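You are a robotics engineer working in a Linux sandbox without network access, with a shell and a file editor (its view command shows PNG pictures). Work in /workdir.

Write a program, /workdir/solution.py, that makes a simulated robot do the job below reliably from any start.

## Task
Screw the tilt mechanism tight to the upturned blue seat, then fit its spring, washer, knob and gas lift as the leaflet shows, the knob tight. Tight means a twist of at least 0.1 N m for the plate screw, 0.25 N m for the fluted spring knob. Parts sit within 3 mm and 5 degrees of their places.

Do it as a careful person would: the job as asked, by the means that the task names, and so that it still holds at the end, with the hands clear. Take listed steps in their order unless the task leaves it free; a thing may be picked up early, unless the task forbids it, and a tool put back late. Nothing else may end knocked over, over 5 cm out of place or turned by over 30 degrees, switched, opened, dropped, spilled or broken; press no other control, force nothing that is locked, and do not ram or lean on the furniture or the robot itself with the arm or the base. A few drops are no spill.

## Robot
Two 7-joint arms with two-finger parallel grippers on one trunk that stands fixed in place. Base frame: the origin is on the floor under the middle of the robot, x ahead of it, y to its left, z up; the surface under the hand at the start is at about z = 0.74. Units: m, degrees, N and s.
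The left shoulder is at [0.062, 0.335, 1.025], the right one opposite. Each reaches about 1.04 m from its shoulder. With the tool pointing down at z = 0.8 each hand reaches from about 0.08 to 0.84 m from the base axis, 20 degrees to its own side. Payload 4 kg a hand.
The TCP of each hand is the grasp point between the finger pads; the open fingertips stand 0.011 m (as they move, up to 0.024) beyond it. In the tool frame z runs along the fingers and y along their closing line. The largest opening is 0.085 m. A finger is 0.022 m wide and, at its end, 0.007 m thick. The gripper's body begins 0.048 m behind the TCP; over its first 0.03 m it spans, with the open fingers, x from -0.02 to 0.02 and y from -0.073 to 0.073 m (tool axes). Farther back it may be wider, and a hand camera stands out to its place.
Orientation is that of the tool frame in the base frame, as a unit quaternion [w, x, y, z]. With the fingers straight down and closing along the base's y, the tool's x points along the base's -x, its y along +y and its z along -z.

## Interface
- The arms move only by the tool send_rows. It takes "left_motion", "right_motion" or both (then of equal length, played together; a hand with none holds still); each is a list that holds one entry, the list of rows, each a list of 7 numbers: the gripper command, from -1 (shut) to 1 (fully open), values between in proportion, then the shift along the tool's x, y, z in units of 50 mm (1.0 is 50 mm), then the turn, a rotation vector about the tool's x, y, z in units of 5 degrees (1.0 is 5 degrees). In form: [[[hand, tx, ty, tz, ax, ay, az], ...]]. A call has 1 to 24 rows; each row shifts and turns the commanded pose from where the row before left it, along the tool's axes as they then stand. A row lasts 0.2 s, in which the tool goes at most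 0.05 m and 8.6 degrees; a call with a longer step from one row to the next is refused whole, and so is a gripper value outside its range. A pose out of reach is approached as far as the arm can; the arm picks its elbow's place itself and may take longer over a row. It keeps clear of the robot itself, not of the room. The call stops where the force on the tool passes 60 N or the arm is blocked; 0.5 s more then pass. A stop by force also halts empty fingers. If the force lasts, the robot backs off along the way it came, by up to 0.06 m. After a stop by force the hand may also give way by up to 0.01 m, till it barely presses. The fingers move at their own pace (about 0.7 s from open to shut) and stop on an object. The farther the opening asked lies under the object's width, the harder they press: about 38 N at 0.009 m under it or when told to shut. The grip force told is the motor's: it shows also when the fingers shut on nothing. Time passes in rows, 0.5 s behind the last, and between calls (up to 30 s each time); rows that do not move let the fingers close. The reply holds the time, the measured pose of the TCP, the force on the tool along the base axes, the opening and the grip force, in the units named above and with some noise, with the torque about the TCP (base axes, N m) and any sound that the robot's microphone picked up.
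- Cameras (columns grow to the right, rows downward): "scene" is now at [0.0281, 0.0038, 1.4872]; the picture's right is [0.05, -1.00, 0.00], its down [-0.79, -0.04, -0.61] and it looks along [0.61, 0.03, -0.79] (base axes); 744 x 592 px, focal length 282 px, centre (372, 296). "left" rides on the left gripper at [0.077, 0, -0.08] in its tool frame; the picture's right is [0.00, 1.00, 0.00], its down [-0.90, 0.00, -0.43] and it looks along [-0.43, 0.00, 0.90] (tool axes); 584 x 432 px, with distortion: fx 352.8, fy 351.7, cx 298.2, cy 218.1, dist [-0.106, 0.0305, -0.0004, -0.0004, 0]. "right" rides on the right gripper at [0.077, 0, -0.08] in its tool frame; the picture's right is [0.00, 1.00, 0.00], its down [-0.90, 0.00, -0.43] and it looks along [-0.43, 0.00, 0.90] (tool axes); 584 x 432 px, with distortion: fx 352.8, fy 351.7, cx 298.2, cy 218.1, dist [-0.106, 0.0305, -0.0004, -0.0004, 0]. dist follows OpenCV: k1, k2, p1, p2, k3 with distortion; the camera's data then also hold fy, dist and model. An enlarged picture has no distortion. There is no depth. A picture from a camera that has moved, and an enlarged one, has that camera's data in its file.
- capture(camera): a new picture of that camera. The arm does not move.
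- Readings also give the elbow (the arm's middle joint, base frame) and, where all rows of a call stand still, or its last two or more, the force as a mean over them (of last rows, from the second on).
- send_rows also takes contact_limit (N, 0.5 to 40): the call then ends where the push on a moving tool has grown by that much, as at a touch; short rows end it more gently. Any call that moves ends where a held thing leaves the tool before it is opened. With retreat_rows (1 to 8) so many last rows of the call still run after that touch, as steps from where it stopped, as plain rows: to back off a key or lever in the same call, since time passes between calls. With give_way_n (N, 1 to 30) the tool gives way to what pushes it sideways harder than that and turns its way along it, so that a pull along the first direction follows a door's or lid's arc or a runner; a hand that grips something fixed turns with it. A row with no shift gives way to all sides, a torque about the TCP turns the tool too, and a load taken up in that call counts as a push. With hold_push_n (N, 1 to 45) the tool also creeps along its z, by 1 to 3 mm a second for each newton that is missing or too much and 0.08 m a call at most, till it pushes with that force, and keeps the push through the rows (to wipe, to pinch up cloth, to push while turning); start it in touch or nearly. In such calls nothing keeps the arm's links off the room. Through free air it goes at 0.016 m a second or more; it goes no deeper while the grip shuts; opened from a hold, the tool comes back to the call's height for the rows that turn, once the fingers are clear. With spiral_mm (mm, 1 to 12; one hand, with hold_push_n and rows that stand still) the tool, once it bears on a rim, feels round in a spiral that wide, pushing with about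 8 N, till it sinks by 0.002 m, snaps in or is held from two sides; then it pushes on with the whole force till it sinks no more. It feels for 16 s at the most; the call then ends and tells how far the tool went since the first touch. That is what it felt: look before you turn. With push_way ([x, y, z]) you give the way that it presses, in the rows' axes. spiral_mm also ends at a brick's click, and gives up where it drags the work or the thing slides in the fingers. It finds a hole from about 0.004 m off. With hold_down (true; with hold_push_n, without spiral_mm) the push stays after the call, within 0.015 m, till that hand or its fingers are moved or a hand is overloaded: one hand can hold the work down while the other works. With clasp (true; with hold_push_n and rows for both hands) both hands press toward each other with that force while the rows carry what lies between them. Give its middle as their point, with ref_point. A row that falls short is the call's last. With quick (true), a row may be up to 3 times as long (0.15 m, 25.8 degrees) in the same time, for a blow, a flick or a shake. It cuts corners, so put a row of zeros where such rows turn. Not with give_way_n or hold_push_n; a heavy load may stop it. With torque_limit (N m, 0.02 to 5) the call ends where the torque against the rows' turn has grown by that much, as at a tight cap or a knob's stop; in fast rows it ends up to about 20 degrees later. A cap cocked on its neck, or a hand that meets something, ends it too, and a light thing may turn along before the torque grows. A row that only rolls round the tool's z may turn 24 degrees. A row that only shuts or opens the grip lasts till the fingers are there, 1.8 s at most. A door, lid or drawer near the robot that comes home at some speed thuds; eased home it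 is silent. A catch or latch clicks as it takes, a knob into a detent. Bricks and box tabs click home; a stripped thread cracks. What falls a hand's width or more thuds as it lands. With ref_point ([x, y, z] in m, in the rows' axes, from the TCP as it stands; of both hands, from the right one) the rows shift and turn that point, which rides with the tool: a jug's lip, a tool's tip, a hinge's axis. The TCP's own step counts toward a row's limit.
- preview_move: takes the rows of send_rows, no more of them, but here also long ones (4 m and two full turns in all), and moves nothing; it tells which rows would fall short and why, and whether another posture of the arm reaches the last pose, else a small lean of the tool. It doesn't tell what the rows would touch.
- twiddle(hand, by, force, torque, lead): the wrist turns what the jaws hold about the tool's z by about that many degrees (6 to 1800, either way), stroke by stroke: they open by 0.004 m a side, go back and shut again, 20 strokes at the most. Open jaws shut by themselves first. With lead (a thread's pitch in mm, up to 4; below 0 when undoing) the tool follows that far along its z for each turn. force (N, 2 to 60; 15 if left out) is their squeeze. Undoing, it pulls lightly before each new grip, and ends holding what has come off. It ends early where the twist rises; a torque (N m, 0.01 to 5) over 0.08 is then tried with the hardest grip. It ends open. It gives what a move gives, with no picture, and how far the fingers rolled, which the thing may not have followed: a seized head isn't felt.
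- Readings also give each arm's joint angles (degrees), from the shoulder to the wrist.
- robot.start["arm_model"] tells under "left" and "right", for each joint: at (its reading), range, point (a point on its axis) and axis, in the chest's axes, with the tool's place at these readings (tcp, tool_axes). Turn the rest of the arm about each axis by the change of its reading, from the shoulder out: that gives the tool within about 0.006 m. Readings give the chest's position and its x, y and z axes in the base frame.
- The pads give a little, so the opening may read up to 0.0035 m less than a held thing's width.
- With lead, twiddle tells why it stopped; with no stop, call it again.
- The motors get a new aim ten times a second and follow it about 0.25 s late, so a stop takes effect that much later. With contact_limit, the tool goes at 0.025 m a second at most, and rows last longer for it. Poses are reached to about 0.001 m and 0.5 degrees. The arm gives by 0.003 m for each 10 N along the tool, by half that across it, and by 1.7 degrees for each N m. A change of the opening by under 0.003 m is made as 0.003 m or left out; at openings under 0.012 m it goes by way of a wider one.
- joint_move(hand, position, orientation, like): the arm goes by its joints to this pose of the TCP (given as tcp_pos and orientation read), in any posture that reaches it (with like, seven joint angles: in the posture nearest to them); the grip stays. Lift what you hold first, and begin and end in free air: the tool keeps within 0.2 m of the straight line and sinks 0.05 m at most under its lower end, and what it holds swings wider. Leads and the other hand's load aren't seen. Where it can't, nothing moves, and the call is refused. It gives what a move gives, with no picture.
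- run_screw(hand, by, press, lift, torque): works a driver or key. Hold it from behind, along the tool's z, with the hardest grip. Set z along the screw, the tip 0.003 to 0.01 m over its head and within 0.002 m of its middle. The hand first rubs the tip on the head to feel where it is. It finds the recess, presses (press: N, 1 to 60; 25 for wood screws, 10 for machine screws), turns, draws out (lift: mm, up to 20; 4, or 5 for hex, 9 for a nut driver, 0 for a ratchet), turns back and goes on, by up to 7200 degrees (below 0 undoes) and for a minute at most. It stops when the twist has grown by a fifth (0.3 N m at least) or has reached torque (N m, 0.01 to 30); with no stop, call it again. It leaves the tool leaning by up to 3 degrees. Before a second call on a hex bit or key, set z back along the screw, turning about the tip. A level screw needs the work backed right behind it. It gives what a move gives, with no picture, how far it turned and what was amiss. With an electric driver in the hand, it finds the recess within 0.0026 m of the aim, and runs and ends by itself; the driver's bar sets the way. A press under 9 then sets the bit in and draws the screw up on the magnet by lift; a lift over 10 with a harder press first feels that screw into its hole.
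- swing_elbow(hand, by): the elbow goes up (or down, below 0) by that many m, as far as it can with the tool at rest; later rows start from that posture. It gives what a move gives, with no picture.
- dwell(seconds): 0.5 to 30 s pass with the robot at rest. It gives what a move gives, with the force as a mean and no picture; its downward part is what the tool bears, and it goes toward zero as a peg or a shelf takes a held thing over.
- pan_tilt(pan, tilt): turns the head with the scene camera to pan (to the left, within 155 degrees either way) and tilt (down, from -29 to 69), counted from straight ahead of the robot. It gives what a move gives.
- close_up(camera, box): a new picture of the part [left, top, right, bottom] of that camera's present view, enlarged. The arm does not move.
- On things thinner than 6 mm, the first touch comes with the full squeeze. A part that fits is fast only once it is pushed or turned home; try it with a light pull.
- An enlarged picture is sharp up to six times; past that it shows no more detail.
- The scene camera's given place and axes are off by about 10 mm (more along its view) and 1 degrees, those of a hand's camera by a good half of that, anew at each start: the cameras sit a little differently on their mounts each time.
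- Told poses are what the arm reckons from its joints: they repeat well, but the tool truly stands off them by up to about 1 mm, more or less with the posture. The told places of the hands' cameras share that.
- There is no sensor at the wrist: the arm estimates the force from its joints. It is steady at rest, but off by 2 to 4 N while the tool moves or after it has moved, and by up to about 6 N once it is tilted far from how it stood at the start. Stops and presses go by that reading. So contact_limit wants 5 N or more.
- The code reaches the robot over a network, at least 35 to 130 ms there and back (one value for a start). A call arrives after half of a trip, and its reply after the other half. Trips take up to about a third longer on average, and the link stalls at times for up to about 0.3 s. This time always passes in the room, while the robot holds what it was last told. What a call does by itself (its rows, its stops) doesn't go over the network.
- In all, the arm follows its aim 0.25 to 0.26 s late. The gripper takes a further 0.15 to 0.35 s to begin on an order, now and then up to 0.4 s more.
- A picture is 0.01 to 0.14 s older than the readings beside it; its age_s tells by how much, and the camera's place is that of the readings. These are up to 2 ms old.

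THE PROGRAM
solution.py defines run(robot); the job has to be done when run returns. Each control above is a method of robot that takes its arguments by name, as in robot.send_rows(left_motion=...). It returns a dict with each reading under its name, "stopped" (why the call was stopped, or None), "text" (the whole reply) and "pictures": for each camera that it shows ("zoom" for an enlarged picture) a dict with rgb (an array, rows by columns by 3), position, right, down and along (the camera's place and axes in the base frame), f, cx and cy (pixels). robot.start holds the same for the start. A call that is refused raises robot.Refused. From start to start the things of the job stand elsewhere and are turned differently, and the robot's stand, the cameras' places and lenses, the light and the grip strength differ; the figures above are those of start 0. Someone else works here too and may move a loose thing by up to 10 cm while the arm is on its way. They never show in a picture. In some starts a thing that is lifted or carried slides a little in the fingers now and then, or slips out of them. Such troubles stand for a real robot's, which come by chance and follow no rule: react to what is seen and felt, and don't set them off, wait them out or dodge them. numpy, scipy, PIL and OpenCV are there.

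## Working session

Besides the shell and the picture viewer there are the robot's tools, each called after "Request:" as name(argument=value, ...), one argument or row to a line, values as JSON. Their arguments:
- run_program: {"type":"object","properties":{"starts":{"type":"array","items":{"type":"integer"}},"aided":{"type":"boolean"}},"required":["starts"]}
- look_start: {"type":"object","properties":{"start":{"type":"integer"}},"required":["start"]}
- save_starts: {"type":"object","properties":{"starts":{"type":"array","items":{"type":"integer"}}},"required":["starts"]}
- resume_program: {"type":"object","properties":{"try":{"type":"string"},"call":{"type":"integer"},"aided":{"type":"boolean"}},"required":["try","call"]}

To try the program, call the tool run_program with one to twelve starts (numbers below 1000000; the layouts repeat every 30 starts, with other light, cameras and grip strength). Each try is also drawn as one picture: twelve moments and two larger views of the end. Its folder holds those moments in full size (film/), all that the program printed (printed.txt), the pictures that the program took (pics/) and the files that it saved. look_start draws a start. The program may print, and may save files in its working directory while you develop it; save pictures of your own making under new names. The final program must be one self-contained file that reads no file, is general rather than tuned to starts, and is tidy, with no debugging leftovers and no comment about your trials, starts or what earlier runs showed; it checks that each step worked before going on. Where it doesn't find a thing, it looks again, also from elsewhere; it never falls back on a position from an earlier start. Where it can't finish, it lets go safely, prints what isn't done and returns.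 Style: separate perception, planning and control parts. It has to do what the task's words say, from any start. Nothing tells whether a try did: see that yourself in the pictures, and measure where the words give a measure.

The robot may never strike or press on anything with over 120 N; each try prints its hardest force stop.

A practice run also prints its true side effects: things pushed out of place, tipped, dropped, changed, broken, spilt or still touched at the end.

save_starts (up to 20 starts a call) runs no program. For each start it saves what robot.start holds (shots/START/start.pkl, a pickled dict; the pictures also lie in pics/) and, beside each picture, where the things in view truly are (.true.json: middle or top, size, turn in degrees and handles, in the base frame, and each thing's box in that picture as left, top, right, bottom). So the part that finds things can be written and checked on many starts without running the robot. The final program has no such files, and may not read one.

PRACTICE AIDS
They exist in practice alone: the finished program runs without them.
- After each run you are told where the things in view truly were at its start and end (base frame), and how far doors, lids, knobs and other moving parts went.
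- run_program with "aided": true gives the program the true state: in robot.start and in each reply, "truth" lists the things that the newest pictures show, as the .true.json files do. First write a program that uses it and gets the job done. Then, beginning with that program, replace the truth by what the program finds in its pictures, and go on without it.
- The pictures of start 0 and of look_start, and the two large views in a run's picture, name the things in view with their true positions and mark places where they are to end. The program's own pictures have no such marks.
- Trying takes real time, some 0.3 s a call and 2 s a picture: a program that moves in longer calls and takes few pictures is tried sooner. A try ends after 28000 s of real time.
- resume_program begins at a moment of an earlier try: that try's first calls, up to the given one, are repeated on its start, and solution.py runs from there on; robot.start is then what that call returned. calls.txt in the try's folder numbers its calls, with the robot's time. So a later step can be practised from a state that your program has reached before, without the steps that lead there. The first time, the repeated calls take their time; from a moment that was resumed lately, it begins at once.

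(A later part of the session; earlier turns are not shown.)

```bash
cd /workdir && cat src/c1_kin.py src/c2_world.py src/c3_grips.py
```

```text
# ======================================================================================
# Planning
# ======================================================================================

JOINT_FREEDOM = np.array([1, 1, 0.15, 1, 1, 1, 1])


class Kinematics:
    """The joint model of one arm; every method works on a batch of postures (radians)."""

    def __init__(self, model, chest):
        self.points = chest(model["point"])
        self.axes = unit(np.array(model["axis"]) @ chest.R.T)
        self.home = np.radians(model["at"])
        self.low, self.high = np.radians(model["range"]).T
        self.tool = chest @ Pose(model["tcp"], spin(rotvec(np.array(model["tool_axes"]).T)))
        self.shoulder = self.points[1]
        self.hand_length = norm(self.tool.p - self.points[5])
        self.skew = np.cross(np.eye(3)[None], self.axes[:, None])

    def stretch(self, pose):
        """How far the wrist is from the shoulder with the tool at the pose."""
        return norm(pose.p - self.hand_length * pose.axis - self.shoulder)

    def forward(self, q):
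        """Tool positions, tool axes, Jacobians and joint positions."""
        R = np.tile(np.eye(3), (len(q), 1, 1))
        t = np.zeros((len(q), 3))
        joints, axes = [], []
        for point, axis, K, a in zip(self.points, self.axes, self.skew, (q - self.home).T):
            joints.append(R @ point + t)
            axes.append(R @ axis)
            a = a[:, None, None]
            R = R @ (np.eye(3) + np.sin(a) * K + (1 - np.cos(a)) * (K @ K))
            t = joints[-1] - R @ point
        p = R @ self.tool.p + t
        joints, axes = np.stack(joints, 1), np.stack(axes, 1)
        jacobian = np.concatenate([np.cross(axes, p[:, None] - joints), axes], 2)
        return p, R @ self.tool.R, jacobian.transpose(0, 2, 1), joints

    def step(self, q, p, R, damping=1e-4, freedom=1.0):
        """One least-motion step toward the poses; also the error that stood before it."""
        now_p, now_R, J, _ = self.forward(q)
        error = np.concatenate([p - now_p, rotvec(R @ now_R.transpose(0, 2, 1))], 1)
        Jt = (J * freedom).transpose(0, 2, 1)
        dq = (Jt @ np.linalg.solve(J @ Jt + damping * np.eye(6), error[..., None]))[..., 0]
        dq /= np.maximum(1.0, np.abs(dq).max(1) / 0.5)[:, None]
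        return q + dq, norm(error)

    def postures(self, pose, count=48):
        """Postures within the joints' ranges that put the tool at the pose."""
        rng = np.random.default_rng(0)
        q = rng.uniform(self.low, self.high, (count, 7))
        q[:, 0] *= 0.5
        q[:, 1] = rng.uniform(0.0, 1.1, count)
        q[:, 2] *= 0.45
        for _ in range(30):
            q, error = self.step(q, pose.p, pose.R[None], 1e-3)
            q = wrap(q, 2 * np.pi)
            q[:, 3] = np.clip(q[:, 3], self.low[3], self.high[3] + 0.1)
        return q[(error < 2e-3) & (self.margin(q) > 0)]

    def margin(self, q):
        """Degrees left to the nearest end of a joint's range, a straight elbow being one."""
        room = np.degrees(np.minimum(q - self.low, self.high - q))
        room[:, 3] = np.minimum(room[:, 3], (np.degrees(q[:, 3]) - 6) / 1.5)
        return room.min(1)

    def comfort(self, q):
        """The margin, lessened where the elbow hangs low or swings in toward the trunk."""
        elbow = self.forward(q)[3][:, 3] - self.shoulder
        inward = -elbow[:, 1] * np.sign(self.shoulder[1])
        trunk = np.hypot(np.maximum(0.335 - inward, 0), np.maximum(elbow[:, 0], 0))
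        return np.minimum.reduce([self.margin(q), (elbow[:, 2] - 0.08) * 150,
                                  (trunk - 0.17) * 200, (elbow[:, 0] + 0.2) * 150])

    def follow(self, q, poses):
        """Postures after straight moves through the poses, and the least comfort on the way."""
        least = self.comfort(q)
        for a, b in zip(poses, poses[1:]):
            distance, degrees = a.gap(b)
            count = int(max(distance / 0.03, degrees / 6)) + 1
            for share in np.arange(1, count + 1) / count:
                pose = a.toward(b, share)
                before = q
                for _ in range(3):
                    q, error = self.step(q, pose.p, pose.R[None], freedom=JOINT_FREEDOM)
                whirl = np.degrees(np.abs(q - before).max(1))
                least = np.minimum.reduce([least, self.comfort(q), 50 - whirl,
                                           np.where(error < 2e-3, 90, -90)])
        return q, least



class World:
    """The things that have been found, and what stands round them."""

    def __init__(self):
        self.things = []
        self.fixtures = block(250, 1400, -1200, 1200, 0, TABLE / MM)

    def add(self, kind, pose):
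        self.things.append(Thing(kind, pose))
        return self.things[-1]

    def surround(self, thing):
        self.fixtures = joined(self.fixtures, moved(SURROUNDINGS[thing.kind], thing.pose))

    def all(self, kind):
        return [thing for thing in self.things if thing.kind is kind]

    def obstacles(self, *ignored):
        return joined(self.fixtures, *(t.shape for t in self.things if t not in ignored))

    def ground(self, points):
        """The height of whatever a small thing would rest on."""
        firm = (SEAT, MECHANISM, PARTS_BOARD)
        return height_at(self.obstacles(*(t for t in self.things if t.kind not in firm)), points)

    def free_spots(self, thing, count=3):
        """Level places round the parts board with nothing near them, the roomiest first."""
        board = self.all(PARTS_BOARD)[0].pose
        spots = board(grid(np.array([0.015, -0.07, 0]), 0.075, 0.15, 0.015).reshape(-1, 3))
        spots[:, 2] = self.ground(spots)
        rim = spots[:, None] + np.array(circle(thing.kind.radius + 0.02, 0, 12))
        spots = spots[np.ptp(self.ground(rim), axis=1) < MM]
        space = sum(np.minimum(distance(self.obstacles(thing), spots + height * UP), height)
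                    for height in (0.03, 0.06, 0.1))
        chosen = []
        for spot in spots[np.argsort(0.05 * norm(spots - board.p) - space)]:
            if len(chosen) < count and all(norm(spot - other) > 0.05 for other in chosen):
                chosen.append(spot)
        return chosen


@functools.cache
def hand_cloud(opening):
    """Points on the hand in the tool frame, each with the gap that it should keep."""
    pads, links = finger_shapes(opening)
    parts = [(pads, 4, 0.0), (links, 8, 2.0), (HAND_BODY[1:2], 25, 10.0),
             (np.delete(HAND_BODY, 1, 0), 14, 6.0)]
    return np.vstack([np.insert(skin(shape, spacing * MM), 3, gap * MM, 1)
                      for shape, spacing, gap in parts])


def laden_cloud(opening, kind=None, held=None):
    """The hand's points together with those of what it holds."""
    cloud = hand_cloud(round(opening, 3))
    return cloud if kind is None else np.vstack([cloud, np.insert(held(kind.skin), 3, 0, 1)])


def room(obstacles, cloud, pose):
    """The gap that a cloud has to spare at the pose, up to 30 mm."""
    points = pose(cloud[:, :3])
    extent = np.einsum("nij,nj->ni", np.abs(obstacles[:, 3:12].reshape(-1, 3, 3)),
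                       obstacles[:, 12:15]) + 0.04
    near = ((obstacles[:, :3] + extent > points.min(0))
            & (obstacles[:, :3] - extent < points.max(0))).all(1)
    return min(float((distance(obstacles[near], points) - cloud[:, 3]).min()), 0.03)


def between(poses, spacing, degrees):
    """Poses along straight moves through the given ones, those included."""
    result = poses[:1]
    for a, b in zip(poses, poses[1:]):
        count = int((np.array(a.gap(b)) / (spacing, degrees)).max()) + 1
        result = result + [a.toward(b, (k + 1) / count) for k in range(count)]
    return result


def twist(a, b):
    """The turn about the vertical that brings the axes of a nearest to those of b."""
    change = b.R @ a.R.T
    return bearing([change[0, 0] + change[1, 1], change[1, 0] - change[0, 1]])


def sweep(points, a, b, degrees):
    """Poses along the points that go from a's axes to b's by that turn about the vertical."""
    lengths = np.r_[0, np.cumsum(norm(np.diff(points, axis=0)) + 1e-6)]
    corners = lengths / lengths[-1]
    shares = np.unique(np.r_[corners, np.linspace(0, 1, int(abs(degrees) / 40) + 2)].round(4))
    unturned = Pose(b.p, turn(UP, -degrees) @ b.R)
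    return [Pose([np.interp(share, corners, coordinate) for coordinate in np.transpose(points)],
                 turn(UP, share * degrees) @ a.toward(unturned, share).R) for share in shares]


def routes(obstacles, cloud, start, goal, clearance=0.01):
    """Ways from start to goal that rise, cross at the lowest clear height and come down."""
    short = twist(start, goal)
    for degrees in [short] + [short - 360 * np.sign(short)] * int(abs(short) > 60):
        lowest = max(start.p[2], goal.p[2])
        for z, back in itertools.product(lowest + np.arange(0, 0.4, 0.025), (None, 0.0, 0.035)):
            points = [level(start.p, z), level(goal.p, z)]
            if back is not None:
                x = min(start.p[0], goal.p[0]) - back
                points[1:1] = [np.array([x, pose.p[1], z]) for pose in (start, goal)]
            crossing = sweep(points, start, goal, degrees)
            if all(room(obstacles, cloud, pose) >= clearance for pose in between(crossing, 0.02, 8)):
                yield crossing + [goal]
                break


class Reach:
    """What one arm can do."""

    ENOUGH = 7.0

    def __init__(self, kinematics):
        self.kinematics = kinematics

    def strain(self, pose):
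        """Nought where the arm reaches easily, 1 at the ends of its range."""
        stretch = self.kinematics.stretch(pose)
        return max((stretch - 0.62) / 0.1, (0.36 - stretch) / 0.1, 0.0)

    def follows(self, posture, poses):
        return self.kinematics.follow(posture, poses)[1][0] > self.ENOUGH

    def posture_for(self, poses, near=None):
        """A posture at the first pose from which the arm can go through them all, or None."""
        if max(self.strain(pose) for pose in poses) > 1:
            return None
        postures = self.kinematics.postures(poses[0])
        postures = postures[self.kinematics.comfort(postures) > self.ENOUGH]
        if len(postures) == 0:
            return None
        comfort = self.kinematics.follow(postures, poses)[1]
        change = 0 if near is None else np.degrees(np.abs(postures - near).max(1))
        best = np.argmax(np.minimum(comfort, 25) - change / 40 - 100 * (comfort <= self.ENOUGH))
        return postures[best] if comfort[best] > self.ENOUGH else None

    def toward(self, point):
        return bearing(point - self.kinematics.shoulder)

    def transit(self, pose):
        """The same axes high over everything, where the arm may change its posture."""
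        wrist = self.kinematics.shoulder + 0.42 * heading(self.toward(pose.p))
        return Pose(level(wrist + self.kinematics.hand_length * pose.axis, 1.11), pose.R)

    def glimpses(self, obstacles, cloud, mount, carried, points, tool):
        """Two tool poses near the given one from which the points are seen past what is carried."""
        away = -unit(level(tool.R @ mount.p, 0))
        options = itertools.product((0, 0.015, 0.03, 0.045, 0.06), (0, 0.015, 0.03, 0.05),
                                    (0.02, 0.012))
        for back, up, side in sorted(options, key=lambda o: o[0] + 1.2 * o[1] - 2 * o[2]):
            poses = [tool.shifted(back * away + up * UP + s * side * tool.R[:, 1]) for s in (1, -1)]
            if all(room(obstacles, cloud, pose) > 0.003 and self.strain(pose) < 1.1
                   and not hidden(joined(obstacles, moved(carried, pose)), points, pose(mount.p)).any()
                   for pose in poses):
                return poses
        raise Failure("the place cannot be seen past the hand")

    def stands(self, obstacles, cloud, mount, point, least, offsets, pitches=(-25, -10, -40, 5)):
        """Tool poses from which the camera sees the point, at offsets (sideways, back) in m."""
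        options = itertools.product(enumerate(pitches), (0, 30, -30, 60, -60, 100, -100, 180),
                                    (0.0, 0.03, 0.06, 0.1))
        for (_, pitch), yaw, more in sorted(
                options, key=lambda o: o[0][0] * 0.6 + abs(o[1]) / 50 + o[2] / 0.035):
            yaw += self.toward(point) + 180 * (pitches[0] < 0)
            axes = tool_axes(yaw, pitch)
            middle = Pose(point - axes @ mount(UP * (least + more)), axes)
            poses = [middle.shifted(side * axes[:, 1] + back * heading(yaw)) for side, back in offsets]
            eyes = [(pose @ mount).p for pose in poses]
            if (max(self.strain(pose) for pose in poses) < 1
                    and all(room(obstacles, cloud, pose) > 0.012 for pose in between(poses, 0.03, 9))
                    and not any(hidden(obstacles, point[None] + 0.008 * UP, eye)[0] for eye in eyes)
                    and self.posture_for(poses) is not None):
                return poses
        raise Failure("there is no place to look from")


# ---- Grips, and how to take a round thing from one pose to another ----

class Grip:
    """A way to hold a thing: the tool's pose in its frame, and the point that the pads pinch."""

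    def __init__(self, pivot, axes, inset, width, aside=0.0, play=10.0, cost=0.0):
        self.pivot, self.cost = np.array(pivot, float) * MM, cost
        self.width, self.opening = width * MM, min((width + play) * MM, WIDEST)
        pinch = np.array([aside * MM, 0, pad_rear(self.width) + PAD_LENGTH - inset * MM])
        self.tool = Pose(self.pivot - axes @ pinch, axes)


MECHANISM_GRIP = Grip([0, -15, 13], tool_axes(-90, 12), 4.5, 58, play=18)
DRIVER_GRIP = Grip([0, 0, 132], tool_axes(0, 45), 16, 42, play=28)
LIFT_GRIP = Grip([0, 0, 131], tool_axes(0, 45), 12, 49, play=30)


def fitting_grips(kind):
    """Grips that leave the foot free to go into a hole or over the stud."""
    pitches = [0] + [sign * pitch for pitch in (15, 27, 35, 41, 47, 53) for sign in (1, -1)]
    if kind is SCREW:
        return [Grip([0, 0, 21.6], tool_axes(0, pitch), 3.0, 11, aside, play, cost + 0.1 * bool(aside))
                for pitch in pitches for aside in (0, 7.5, -7.5) for play, cost in ((10, 0), (5, 0.5))]
    height, inset = {SPRING: (31, 10), WASHER: (3.5, 2.6), KNOB: (30, 11)}[kind]
    return [Grip([0, 0, height], tool_axes(0, pitch), inset, kind.width / MM, aside, 14, abs(aside) / 20)
            for pitch in pitches for aside in ((0, 7, -7) if kind is WASHER else (0,))]


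def loose_grips(kind):
    """Grips that serve to lay a thing down somewhere else."""
    pitches = [sign * pitch for pitch in (45, 60, 75, 90, 110, 135, 160) for sign in (1, -1)]
    if kind is not SCREW:
        return [Grip(kind.middle / MM + (kind is KNOB) * 8 * UP, tool_axes(0, pitch),
                     2.6 if kind is WASHER else 8, kind.width / MM, 0, 14) for pitch in pitches]
    sideways = [Grip([0, 0, height], tool_axes(0, pitch), inset, width, aside, play, cost)
                for height, inset, width in ((21.6, 3.2, 11), (11, 2.2, 6)) for pitch in pitches
                for aside in (0, 7, -7) for play, cost in ((10, 0), (5, 0.5))]
    lengthwise = [Grip([0, 0, 12], turn(X, roll) @ tool_axes(yaw, 0), 3.4, 24.5, aside, 8, 1.5)
                  for roll in (81, 90) for yaw in (0, 180) for aside in (0, 8, -8)]
    return lengthwise + [grip for grip in sideways if room(
        kind.shape, laden_cloud(grip.width + MM), grip.tool) > 0]


def turned_round(pose, step=15):
    """A round thing's pose at all turns about its axis, starting with its y level."""
    side = np.cross(UP, pose.axis) if 3 < pose.tilt < 177 else np.cross(pose.axis, X)
    side = unit(side)
    axes = np.column_stack([np.cross(side, pose.axis), side, pose.axis])
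    return [Pose(pose.p, axes @ turn(UP, a)) for a in range(0, 360, step)]


def alike(thing):
    """The poses that a round thing may be taken to have; some are the same either way up."""
    poses = [thing.pose]
    if thing.kind in (SPRING, WASHER):
        poses.append(thing.pose.turned(turn(thing.pose.R[:, 0], 180), thing.middle))
    return poses


def hand_poses(reach, obstacles, grip, poses, count):
    """The best few (cost, tool pose) for a grip on a thing at any of the poses."""
    options = []
    for pose in poses:
        tool = pose @ grip.tool
        lean, roll = angle(tool.axis, -UP), abs(90 - angle(tool.R[:, 1], UP))
        if lean < 63 and roll < 35 and reach.strain(tool) < 1:
            options.append(((lean / 45) ** 2 + (roll / 15) ** 2 + reach.strain(tool) ** 2, tool))
    cloud, found = laden_cloud(grip.opening), []
    for cost, tool in sorted(options, key=lambda option: option[0]):
        spare = room(obstacles, cloud, tool.shifted(1.2 * MM * UP))
        if spare > 0 and all(room(obstacles, cloud, tool.shifted(z * UP)) > 0 for z in (0.012, 0.035)):
            found.append((cost + 1.0 / (1 + spare / MM), tool))
            if len(found) == count:
                break
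    return found


class Transfer:
    """A planned move of a thing: the grip, and the tool's poses to take it and to leave it."""

    def __init__(self, thing, grip, take, leave, cost):
        self.thing, self.grip, self.take, self.leave, self.cost = thing, grip, take, leave, cost
        self.path = []


def plan_transfer(reach, world, things, grips, goals, rise=0.0):
    """The cheapest way for an arm to take one of the things to one of the goals, or None.

    rise is how far over the goal the thing has to arrive.
    """
    goals = [pose for goal in goals for pose in turned_round(goal)]
    leaves, options = {}, []
    for thing in things:
        obstacles = world.obstacles(thing)
        poses = [pose for start in alike(thing) for pose in turned_round(start)]
        for grip in grips:
            takes = hand_poses(reach, obstacles, grip, poses, 6)
            if takes and grip not in leaves:
                leaves[grip] = hand_poses(reach, obstacles, grip, goals, 8)
            options += [Transfer(thing, grip, take, leave,
                                 grip.cost + first + second + abs(twist(take, leave)) / 250)
                        for first, take in takes for second, leave in leaves[grip]]
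    options.sort(key=lambda option: option.cost)
    for option in options[:60]:
        take, leave, kind = option.take, option.leave, option.thing.kind
        cloud = laden_cloud(option.grip.width, kind, option.grip.tool.inverse())
        for route in routes(world.obstacles(option.thing), cloud, take, leave.shifted(rise * UP)):
            option.path = [take, *route, leave]
            if reach.posture_for([take.shifted(0.04 * UP), *option.path]) is not None:
                return option
    return None


def resting_poses(reach, world, thing):
    """Poses at free spots from which a thing is easily taken up again."""
    kind, poses = thing.kind, []
    tilt = 90 if kind is not SCREW else np.clip(thing.pose.tilt - 55, 81, None)
    for spot in world.free_spots(thing):
        if kind is not SCREW and thing.pose.tilt < 120:
            poses.append(Pose(spot))
            continue
        for yaw in (0, 40, -40):
            axis = turn(UP, reach.toward(spot) + 180 + yaw) @ turn(Y, tilt) @ UP
            pose = leaning(kind, spot, axis)
            poses.append(pose.shifted((spot[2] + MM - pose(kind.skin)[:, 2].min()) * UP))
    return poses


def plan_fitting(reaches, world, things, goal, rise):
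    """The next move toward having one of the things at the goal: (arm, transfer, whether it ends there).

    A thing that cannot go there directly is first laid down where it can be taken better.
    """
    kind = things[0].kind

    def cheapest(things, grips, goals, rise):
        plans = [(side, plan_transfer(reach, world, things, grips, goals, rise))
                 for side, reach in reaches.items()]
        return min((plan for plan in plans if plan[1]), key=lambda plan: plan[1].cost, default=None)

    fitting = fitting_grips(kind)
    direct = cheapest(things, fitting, [goal], rise)
    if direct and direct[1].cost < 4.5:
        return *direct, True
    for thing in sorted(things, key=lambda thing: thing.tries):
        poses = [pose for reach in reaches.values() for pose in resting_poses(reach, world, thing)]
        start, useful = thing.pose, []
        for pose in poses:
            thing.pose = pose
            if len(useful) < 3 and (pose.tilt > 85 or cheapest([thing], fitting, [goal], rise)):
                useful.append(pose)
        thing.pose = start
        indirect = useful and cheapest([thing], loose_grips(kind) + fitting, useful, 0.01)
        if indirect and not (direct and thing.tries > 1):
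            return *indirect, False
    if direct:
        return *direct, True
    raise Failure(f"no way was found to take the {kind.name}")


def plan_turn(reach, obstacles, grip, pose, rise, turns=None):
    """The easiest tool pose for a grip on an upright thing that may face any way."""
    for _, tool in hand_poses(reach, obstacles, grip, turns or turned_round(pose), 8):
        if reach.posture_for([tool.shifted(rise * UP), tool]) is not None:
            return tool
    raise Failure("the place is out of reach")


def plan_stroke(reaches, obstacles, knob):
    """The arm, the grip and the tool poses of a long clockwise stroke round the knob's axis."""
    for pitch, span in ((0, 150), (-12, 120), (-20, 120), (12, 90), (-28, 90), (20, 60), (-36, 60)):
        grip = Grip([0, 0, 30], tool_axes(0, pitch), 11, 53, play=15)
        strokes = [(side, [Pose(knob, turn(UP, first - a)) @ grip.tool for a in range(0, span + 1, 30)])
                   for side in reaches for first in range(0, 360, 20)]
        strokes.sort(key=lambda stroke: max(map(reaches[stroke[0]].strain, stroke[1])))
        for side, poses in strokes:
            if (max(map(reaches[side].strain, poses)) < 0.9
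                    and all(room(obstacles, laden_cloud(grip.opening), pose) > 0 for pose in poses)
                    and reaches[side].posture_for([poses[0].shifted(0.04 * UP), *poses]) is not None):
                return side, grip, poses
    raise Failure("the knob is out of reach")
```

```bash
cd /workdir && cat src/d_control.py src/e_worker.py
```

```text
# ======================================================================================
# Control
# ======================================================================================

ROW_SHIFT, ROW_TURN, MOST_ROWS = 0.05, 5.0, 24
HAND_PICTURE = dict(f=352.0, centre=np.array([298.0, 218.0]), size=np.array([584, 432]))


class Link:
    """The robot together with its newest readings."""

    def __init__(self, robot):
        self.robot = robot
        self.readings = robot.start

    def call(self, control, **arguments):
        try:
            reply = getattr(self.robot, control)(**arguments)
        except self.robot.Refused as refusal:
            raise Failure(f"{control} was refused: {refusal}") from refusal
        if "left_tcp_pos" in reply:
            self.readings = reply
        return reply

    def close_up(self, camera, box):
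        return self.call("close_up", camera=camera, box=[int(v) for v in box])["pictures"]["zoom"]

    def overview(self, corners):
        """The scene camera's view of the space between the corners."""
        picture = self.call("capture", camera="scene")["pictures"]["scene"]
        view = View(picture, camera_pose(picture))
        uv = view.project(corners).clip(0, view.size)
        picture = self.close_up("scene", np.r_[uv.min(0), uv.max(0)])
        return View(picture, camera_pose(picture))


class Arm:
    """One arm with its jaws and its camera."""

    def __init__(self, link, side, model):
        self.link, self.side = link, side
        chest = Pose(link.readings["chest position"], np.array(link.readings["chest axes"]).T)
        self.kinematics = Kinematics(model, chest)
        self.asked = self.opening
        self.mount = MOUNT

    def read(self, name):
        return np.array(self.link.readings[f"{self.side}_{name}"], float)

    @property
    def pose(self):
        axes = Rotation.from_quat(np.roll(self.read("orientation"), -1)).as_matrix()
        return Pose(self.read("tcp_pos"), axes)

    @property
    def posture(self):
        return np.radians(self.read("joint angles"))[None]

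    @property
    def opening(self):
        return float(self.read("opening"))

    @property
    def force(self):
        return self.read("contact_force")

    # ---- Moving ----

    def row(self, step=Pose()):
        jaws = float(np.clip(2 * self.asked / WIDEST - 1, -1, 1))
        return [jaws, *(step.p / ROW_SHIFT).tolist(),
                *(np.degrees(rotvec(step.R)) / ROW_TURN).tolist()]

    def rows(self, poses, pace):
        """Rows along straight lines through the poses, at a share of the top speed."""
        rows, start = [], self.pose
        for goal in poses:
            distance, degrees = start.gap(goal)
            count = int(max(distance / 0.048, degrees / 8.2) / pace) + 1
            marks = [start.toward(goal, k / count) for k in range(count + 1)]
            rows += [self.row(a.inverse() @ b) for a, b in zip(marks, marks[1:])]
            start = goal
        return rows

    def send(self, rows, **options):
        for first in range(0, len(rows), MOST_ROWS):
            motion = {f"{self.side}_motion": [rows[first:first + MOST_ROWS]]}
            reply = self.link.call("send_rows", **motion, **options)
            if reply["stopped"]:
                break
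        return reply

    def move(self, *poses, pace=0.8, within=2 * MM, **options):
        """Goes through the poses and ends at rest on the last."""
        for _ in range(3):
            stop = self.send(self.rows(poses, pace) + [self.row()], **options)["stopped"]
            if stop:
                raise Failure(f"the {self.side} arm was stopped: {stop}")
            poses = poses[-1:]
            distance, degrees = self.pose.gap(poses[0])
            if distance < within and degrees < max(0.5, within / MM):
                return
            if distance > 0.03 or degrees > 10:
                break
        if distance > max(within, 2 * MM) or degrees > 2:
            raise Failure(f"the {self.side} arm fell short by {distance / MM:.0f} mm")

    def can_follow(self, poses):
        """Whether the robot itself finds straight moves through the poses within reach."""
        marks = [self.pose, *poses][:MOST_ROWS + 1]
        rows = [self.row(a.inverse() @ b) for a, b in zip(marks, marks[1:])]
        try:
            reply = self.link.call("preview_move", **{f"{self.side}_motion": [rows]})
        except Failure:
            return False
        return "would fall short" not in str(reply)

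    def shift(self, offset, **options):
        self.move(self.pose.shifted(offset), **options)

    def feel(self, offset, limit=6.0, speed=0.01):
        """Creeps by the offset; tells whether a touch ended it."""
        rows = self.rows([self.pose.shifted(offset)], speed * 0.2 / 0.048)
        return bool(self.send(rows, contact_limit=limit)["stopped"])

    def press(self, force, seconds, way=-UP, **options):
        """Pushes with that force along a way given in base axes."""
        return self.send([self.row()] * max(1, round(seconds / 0.2)), hold_push_n=force,
                         push_way=(self.pose.R.T @ way).tolist(), **options)

    def jaws(self, opening):
        self.asked = float(np.clip(opening, 0.0, WIDEST))
        self.send([self.row()])
        return self.opening

    def swing_to(self, pose, posture):
        quaternion = np.roll(Rotation.from_matrix(pose.R).as_quat(), 1)
        reply = self.link.call("joint_move", hand=self.side, position=pose.p.tolist(),
                               orientation=quaternion.tolist(), like=np.degrees(posture).tolist())
        if reply["stopped"]:
            raise Failure(f"the {self.side} arm was stopped: {reply['stopped']}")

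    # ---- Looking ----

    def calibrate(self):
        """Finds where the camera sits from pictures of the pads at known openings."""
        pictures, openings = [], []
        for opening, box in PAD_PICTURES:
            if abs(opening - self.opening) > 2 * MM:
                self.jaws(opening)
            pictures.append(self.link.close_up(self.side, box))
            openings.append(self.opening)
        mount, share = find_mount(pictures, openings)
        if share > 0.55:
            self.mount = mount
        return share > 0.55

    def look(self, point=None, half=0.05):
        """A view of the surroundings of the point, or all that the camera sees."""
        size = HAND_PICTURE["size"]
        middle, reach = size / 2, size / 2
        if point is not None:
            local = (self.pose @ self.mount).inverse()(point)
            scale = HAND_PICTURE["f"] / max(local[2], 0.03)
            reach = size / 2 * np.clip(2 * scale * half / size[1], 1 / 6, 1)
            middle = np.clip(HAND_PICTURE["centre"] + scale * local[:2], reach, size - reach)
        picture = self.link.close_up(self.side, np.r_[middle - reach, middle + reach].round())
        tool = Pose(self.pose.p, camera_pose(picture).R @ MOUNT.R.T)
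        fingers = grown(joined(*finger_shapes(self.opening)), 0.5 * MM)
        return View(picture, tool @ self.mount).without(moved(fingers, tool))


class Worker:
    """An arm that knows the world: it travels, looks at things, takes them and puts them down."""

    HOPS = [radius * MM * heading(a) for radius, step in ((0, 360), (1.5, 60), (2.9, 36))
            for a in range(0, 360, step)]

    def __init__(self, arm, world):
        self.arm, self.world = arm, world
        self.reach = Reach(arm.kinematics)
        self.load = self.grip = self.held = self.source = None
        self.parked = False

    @property
    def obstacles(self):
        return self.world.obstacles(self.load)

    @property
    def cloud(self):
        return laden_cloud(self.arm.opening, self.load and self.load.kind, self.held)

    @property
    def holding(self):
        return self.load is not None and abs(self.arm.opening - self.grip.width) < 4.5 * MM

    # ---- Travelling ----

    def travel(self, goal, then=()):
        """Goes round all obstacles to the goal, in a posture that suits the poses to follow."""
        self.parked = False
        if self._go(goal, then):
            return
        high = self.reach.transit(goal)
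        for poses, route in itertools.product((then, then[:1], ()),
                                              routes(self.obstacles, self.cloud, high, goal)):
            posture = self.reach.posture_for([high, *route, *poses], self.arm.posture)
            if posture is not None:
                self._rise()
                self.arm.swing_to(high, posture)
                if self._go(goal, (), strict=False):
                    return
        raise Failure(f"the {self.arm.side} arm finds no way")

    def _go(self, goal, then, strict=True):
        arm, pace = self.arm, 0.6 if self.load else 0.85
        for route in routes(self.obstacles, self.cloud, arm.pose, goal):
            easy = not strict or self.reach.follows(arm.posture, [arm.pose, *route, *then])
            if easy and arm.can_follow(route) and (not then or arm.can_follow([*route, *then])):
                for leg in (route[:1], route[1:-1], route[-1:]):
                    if any(np.array(arm.pose.gap(leg[-1])) > (MM, 0.5)):
                        arm.move(*leg, pace=pace)
                return True
        return False

    def _rise(self):
        pose = self.arm.pose
        upright = Pose(pose.p, tool_axes(twist(Pose(R=tool_axes(0, 0)), pose), 0))
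        if pose.p[2] < 1.09 and not any(
                self._go(goal, (), strict=False) for goal in (
                    self.reach.transit(pose), Pose(level(pose.p, 1.1), pose.R),
                    self.reach.transit(upright))):
            raise Failure(f"the {self.arm.side} arm cannot rise")

    def park(self):
        if not self.parked:
            side = np.sign(self.arm.kinematics.shoulder[1])
            self.travel(Pose([0.40, 0.47 * side, 1.14], tool_axes(180, -10)))
            self.parked = True

    # ---- Looking ----

    def survey(self, point, distance, offsets, shots, **options):
        """Views from a few stands round a point; shots lists the (point, half) to take at each."""
        if self.arm.opening < WIDEST - 3 * MM and not self.load:
            self.arm.jaws(WIDEST)
        poses = self.reach.stands(self.obstacles, self.cloud, self.arm.mount, point, distance,
                                  offsets, **options)
        self.travel(poses[0], poses[1:])
        return self._shoot(poses, shots)

    def _shoot(self, poses, shots):
        views = []
        for pose in poses:
            if self.arm.pose.gap(pose)[0] > 2 * MM:
                self.arm.move(pose, pace=0.6)
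            views += [self.arm.look(*shot) for shot in shots]
        return views

    def glimpse(self, point, radius, tool, then=()):
        """Two views of a place from near a tool pose, with the fingers and their load left out."""
        load = moved(grown(self.load.kind.shape, MM), self.held) if self.load else NOTHING
        carried = joined(*finger_shapes(self.arm.opening), load)
        points = point + np.array(circle(radius, 1.5 * MM, 6))
        poses = self.reach.glimpses(self.obstacles, self.cloud, self.arm.mount, carried, points, tool)
        self.travel(poses[0], [poses[1], tool, *then])
        views = self._shoot(poses, [(point, radius + 0.022)])
        return [view.without(moved(load, pose)) for view, pose in zip(views, poses)]

    def check_load(self):
        """Looks how the load now sits in the fingers."""
        kind, tool = self.load.kind, self.arm.pose
        if not self.holding:
            raise Failure(f"the {kind.name} has left the fingers")
        pose = tool @ self.held
        middle = level([0, 0], min(self.grip.pivot[2], kind.length) / 2)
        view = self.arm.look(pose(middle), middle[2] + kind.width / 2 + 0.008)
        pose, merit = find_held(view, kind, pose, self.grip.pivot)
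        if merit > 0.2:
            self.held = tool.inverse() @ pose

    # ---- Taking and leaving ----

    def take(self, thing, grip, tool):
        """Closes in from where the hand stands, and grips."""
        arm = self.arm
        thing.sure = False
        thing.tries += 1
        self.grip = grip
        arm.jaws(grip.opening)
        way = tool.p - arm.pose.p
        if norm(way) > 0.03:
            arm.move(tool.shifted(-0.025 * unit(way)), pace=0.4)
        arm.move(tool.shifted(-0.012 * unit(way)), pace=0.3, within=0.5 * MM)
        if arm.feel(tool.p - arm.pose.p, 9, 0.02) and arm.pose.gap(tool)[0] > 3 * MM:
            raise Failure(f"something is in the way of the fingers at the {thing.kind.name}")
        arm.jaws(max(grip.width - 0.014, 0))
        self.load, self.source = thing, arm.pose
        self.held = grip.tool.inverse()
        if not self.holding:
            raise Failure(f"the {thing.kind.name} was missed")

    def tool_for(self, foot):
        """The tool pose near the present one that has the load upright with its foot there."""
        return Pose(foot, (self.arm.pose @ self.held).levelled().R) @ self.held.inverse()

    @property
    def foot(self):
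        return (self.arm.pose @ self.held).p

    def lower(self, z, speed=0.015):
        """Lowers the load's foot to a height, or till it rests; returns the height reached."""
        for limit in (5.5, 7.0):
            if self.foot[2] - z < MM or not self.arm.feel((z - self.foot[2]) * UP, limit, speed):
                break
        if not self.holding:
            raise Failure(f"the {self.load.kind.name} has left the fingers")
        return self.foot[2]

    def insert(self, mouth, depth, enough, hops):
        """Feels for a way in round the mouth; tells whether the foot went in far enough."""
        level_z = mouth[2]
        for hop in hops:
            self.arm.shift(max(level_z + 2.5 * MM - self.foot[2], 0) * UP, pace=0.2)
            self.arm.move(self.tool_for(level(mouth + hop, level_z + 2.5 * MM)), pace=0.25,
                          within=0.3 * MM)
            reached = self.lower(mouth[2] - depth)
            if reached < mouth[2] - enough:
                return True
            level_z = min(reached, mouth[2])
        self.arm.shift((mouth[2] + 0.012 - self.foot[2]) * UP, pace=0.2)
        return False

    def release(self):
        """Opens the jaws and draws the hand off."""
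        if self.load:
            self.load.pose = self.arm.pose @ self.held
        self.load = None
        self.arm.jaws(self.grip.opening)
        tall = self.grip in (DRIVER_GRIP, LIFT_GRIP)
        away = -0.07 * unit(level(self.arm.pose.axis, 0)) + 0.02 * UP if tall else 0.035 * UP
        self.arm.shift(away, pace=0.35, within=5 * MM)

    def set_down(self, tool):
        """Carries the load to a tool pose, lowers it till it rests, and lets go."""
        high = 0.075 if self.load.kind is DRIVER else 0.05 if self.load.kind is GAS_LIFT else 0.012
        self.travel(tool.shifted(high * UP), [tool])
        self.arm.move(tool.shifted(high * UP), within=0.4 * MM)
        self.lower((tool @ self.held).p[2] - 0.003, 0.02)
        self.release()

    def recover(self):
        """After a mishap: puts back what is still held, and draws the hand off."""
        if self.holding:
            try:
                self.arm.shift(0.02 * UP, pace=0.3, within=5 * MM)
                return self.set_down(self.source)
            except Failure:
                if self.holding:
                    self.lower(TABLE, 0.025)
        if self.grip and room(self.world.obstacles(), self.cloud, self.arm.pose) < 0.01 or self.load:
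            self.release()
```

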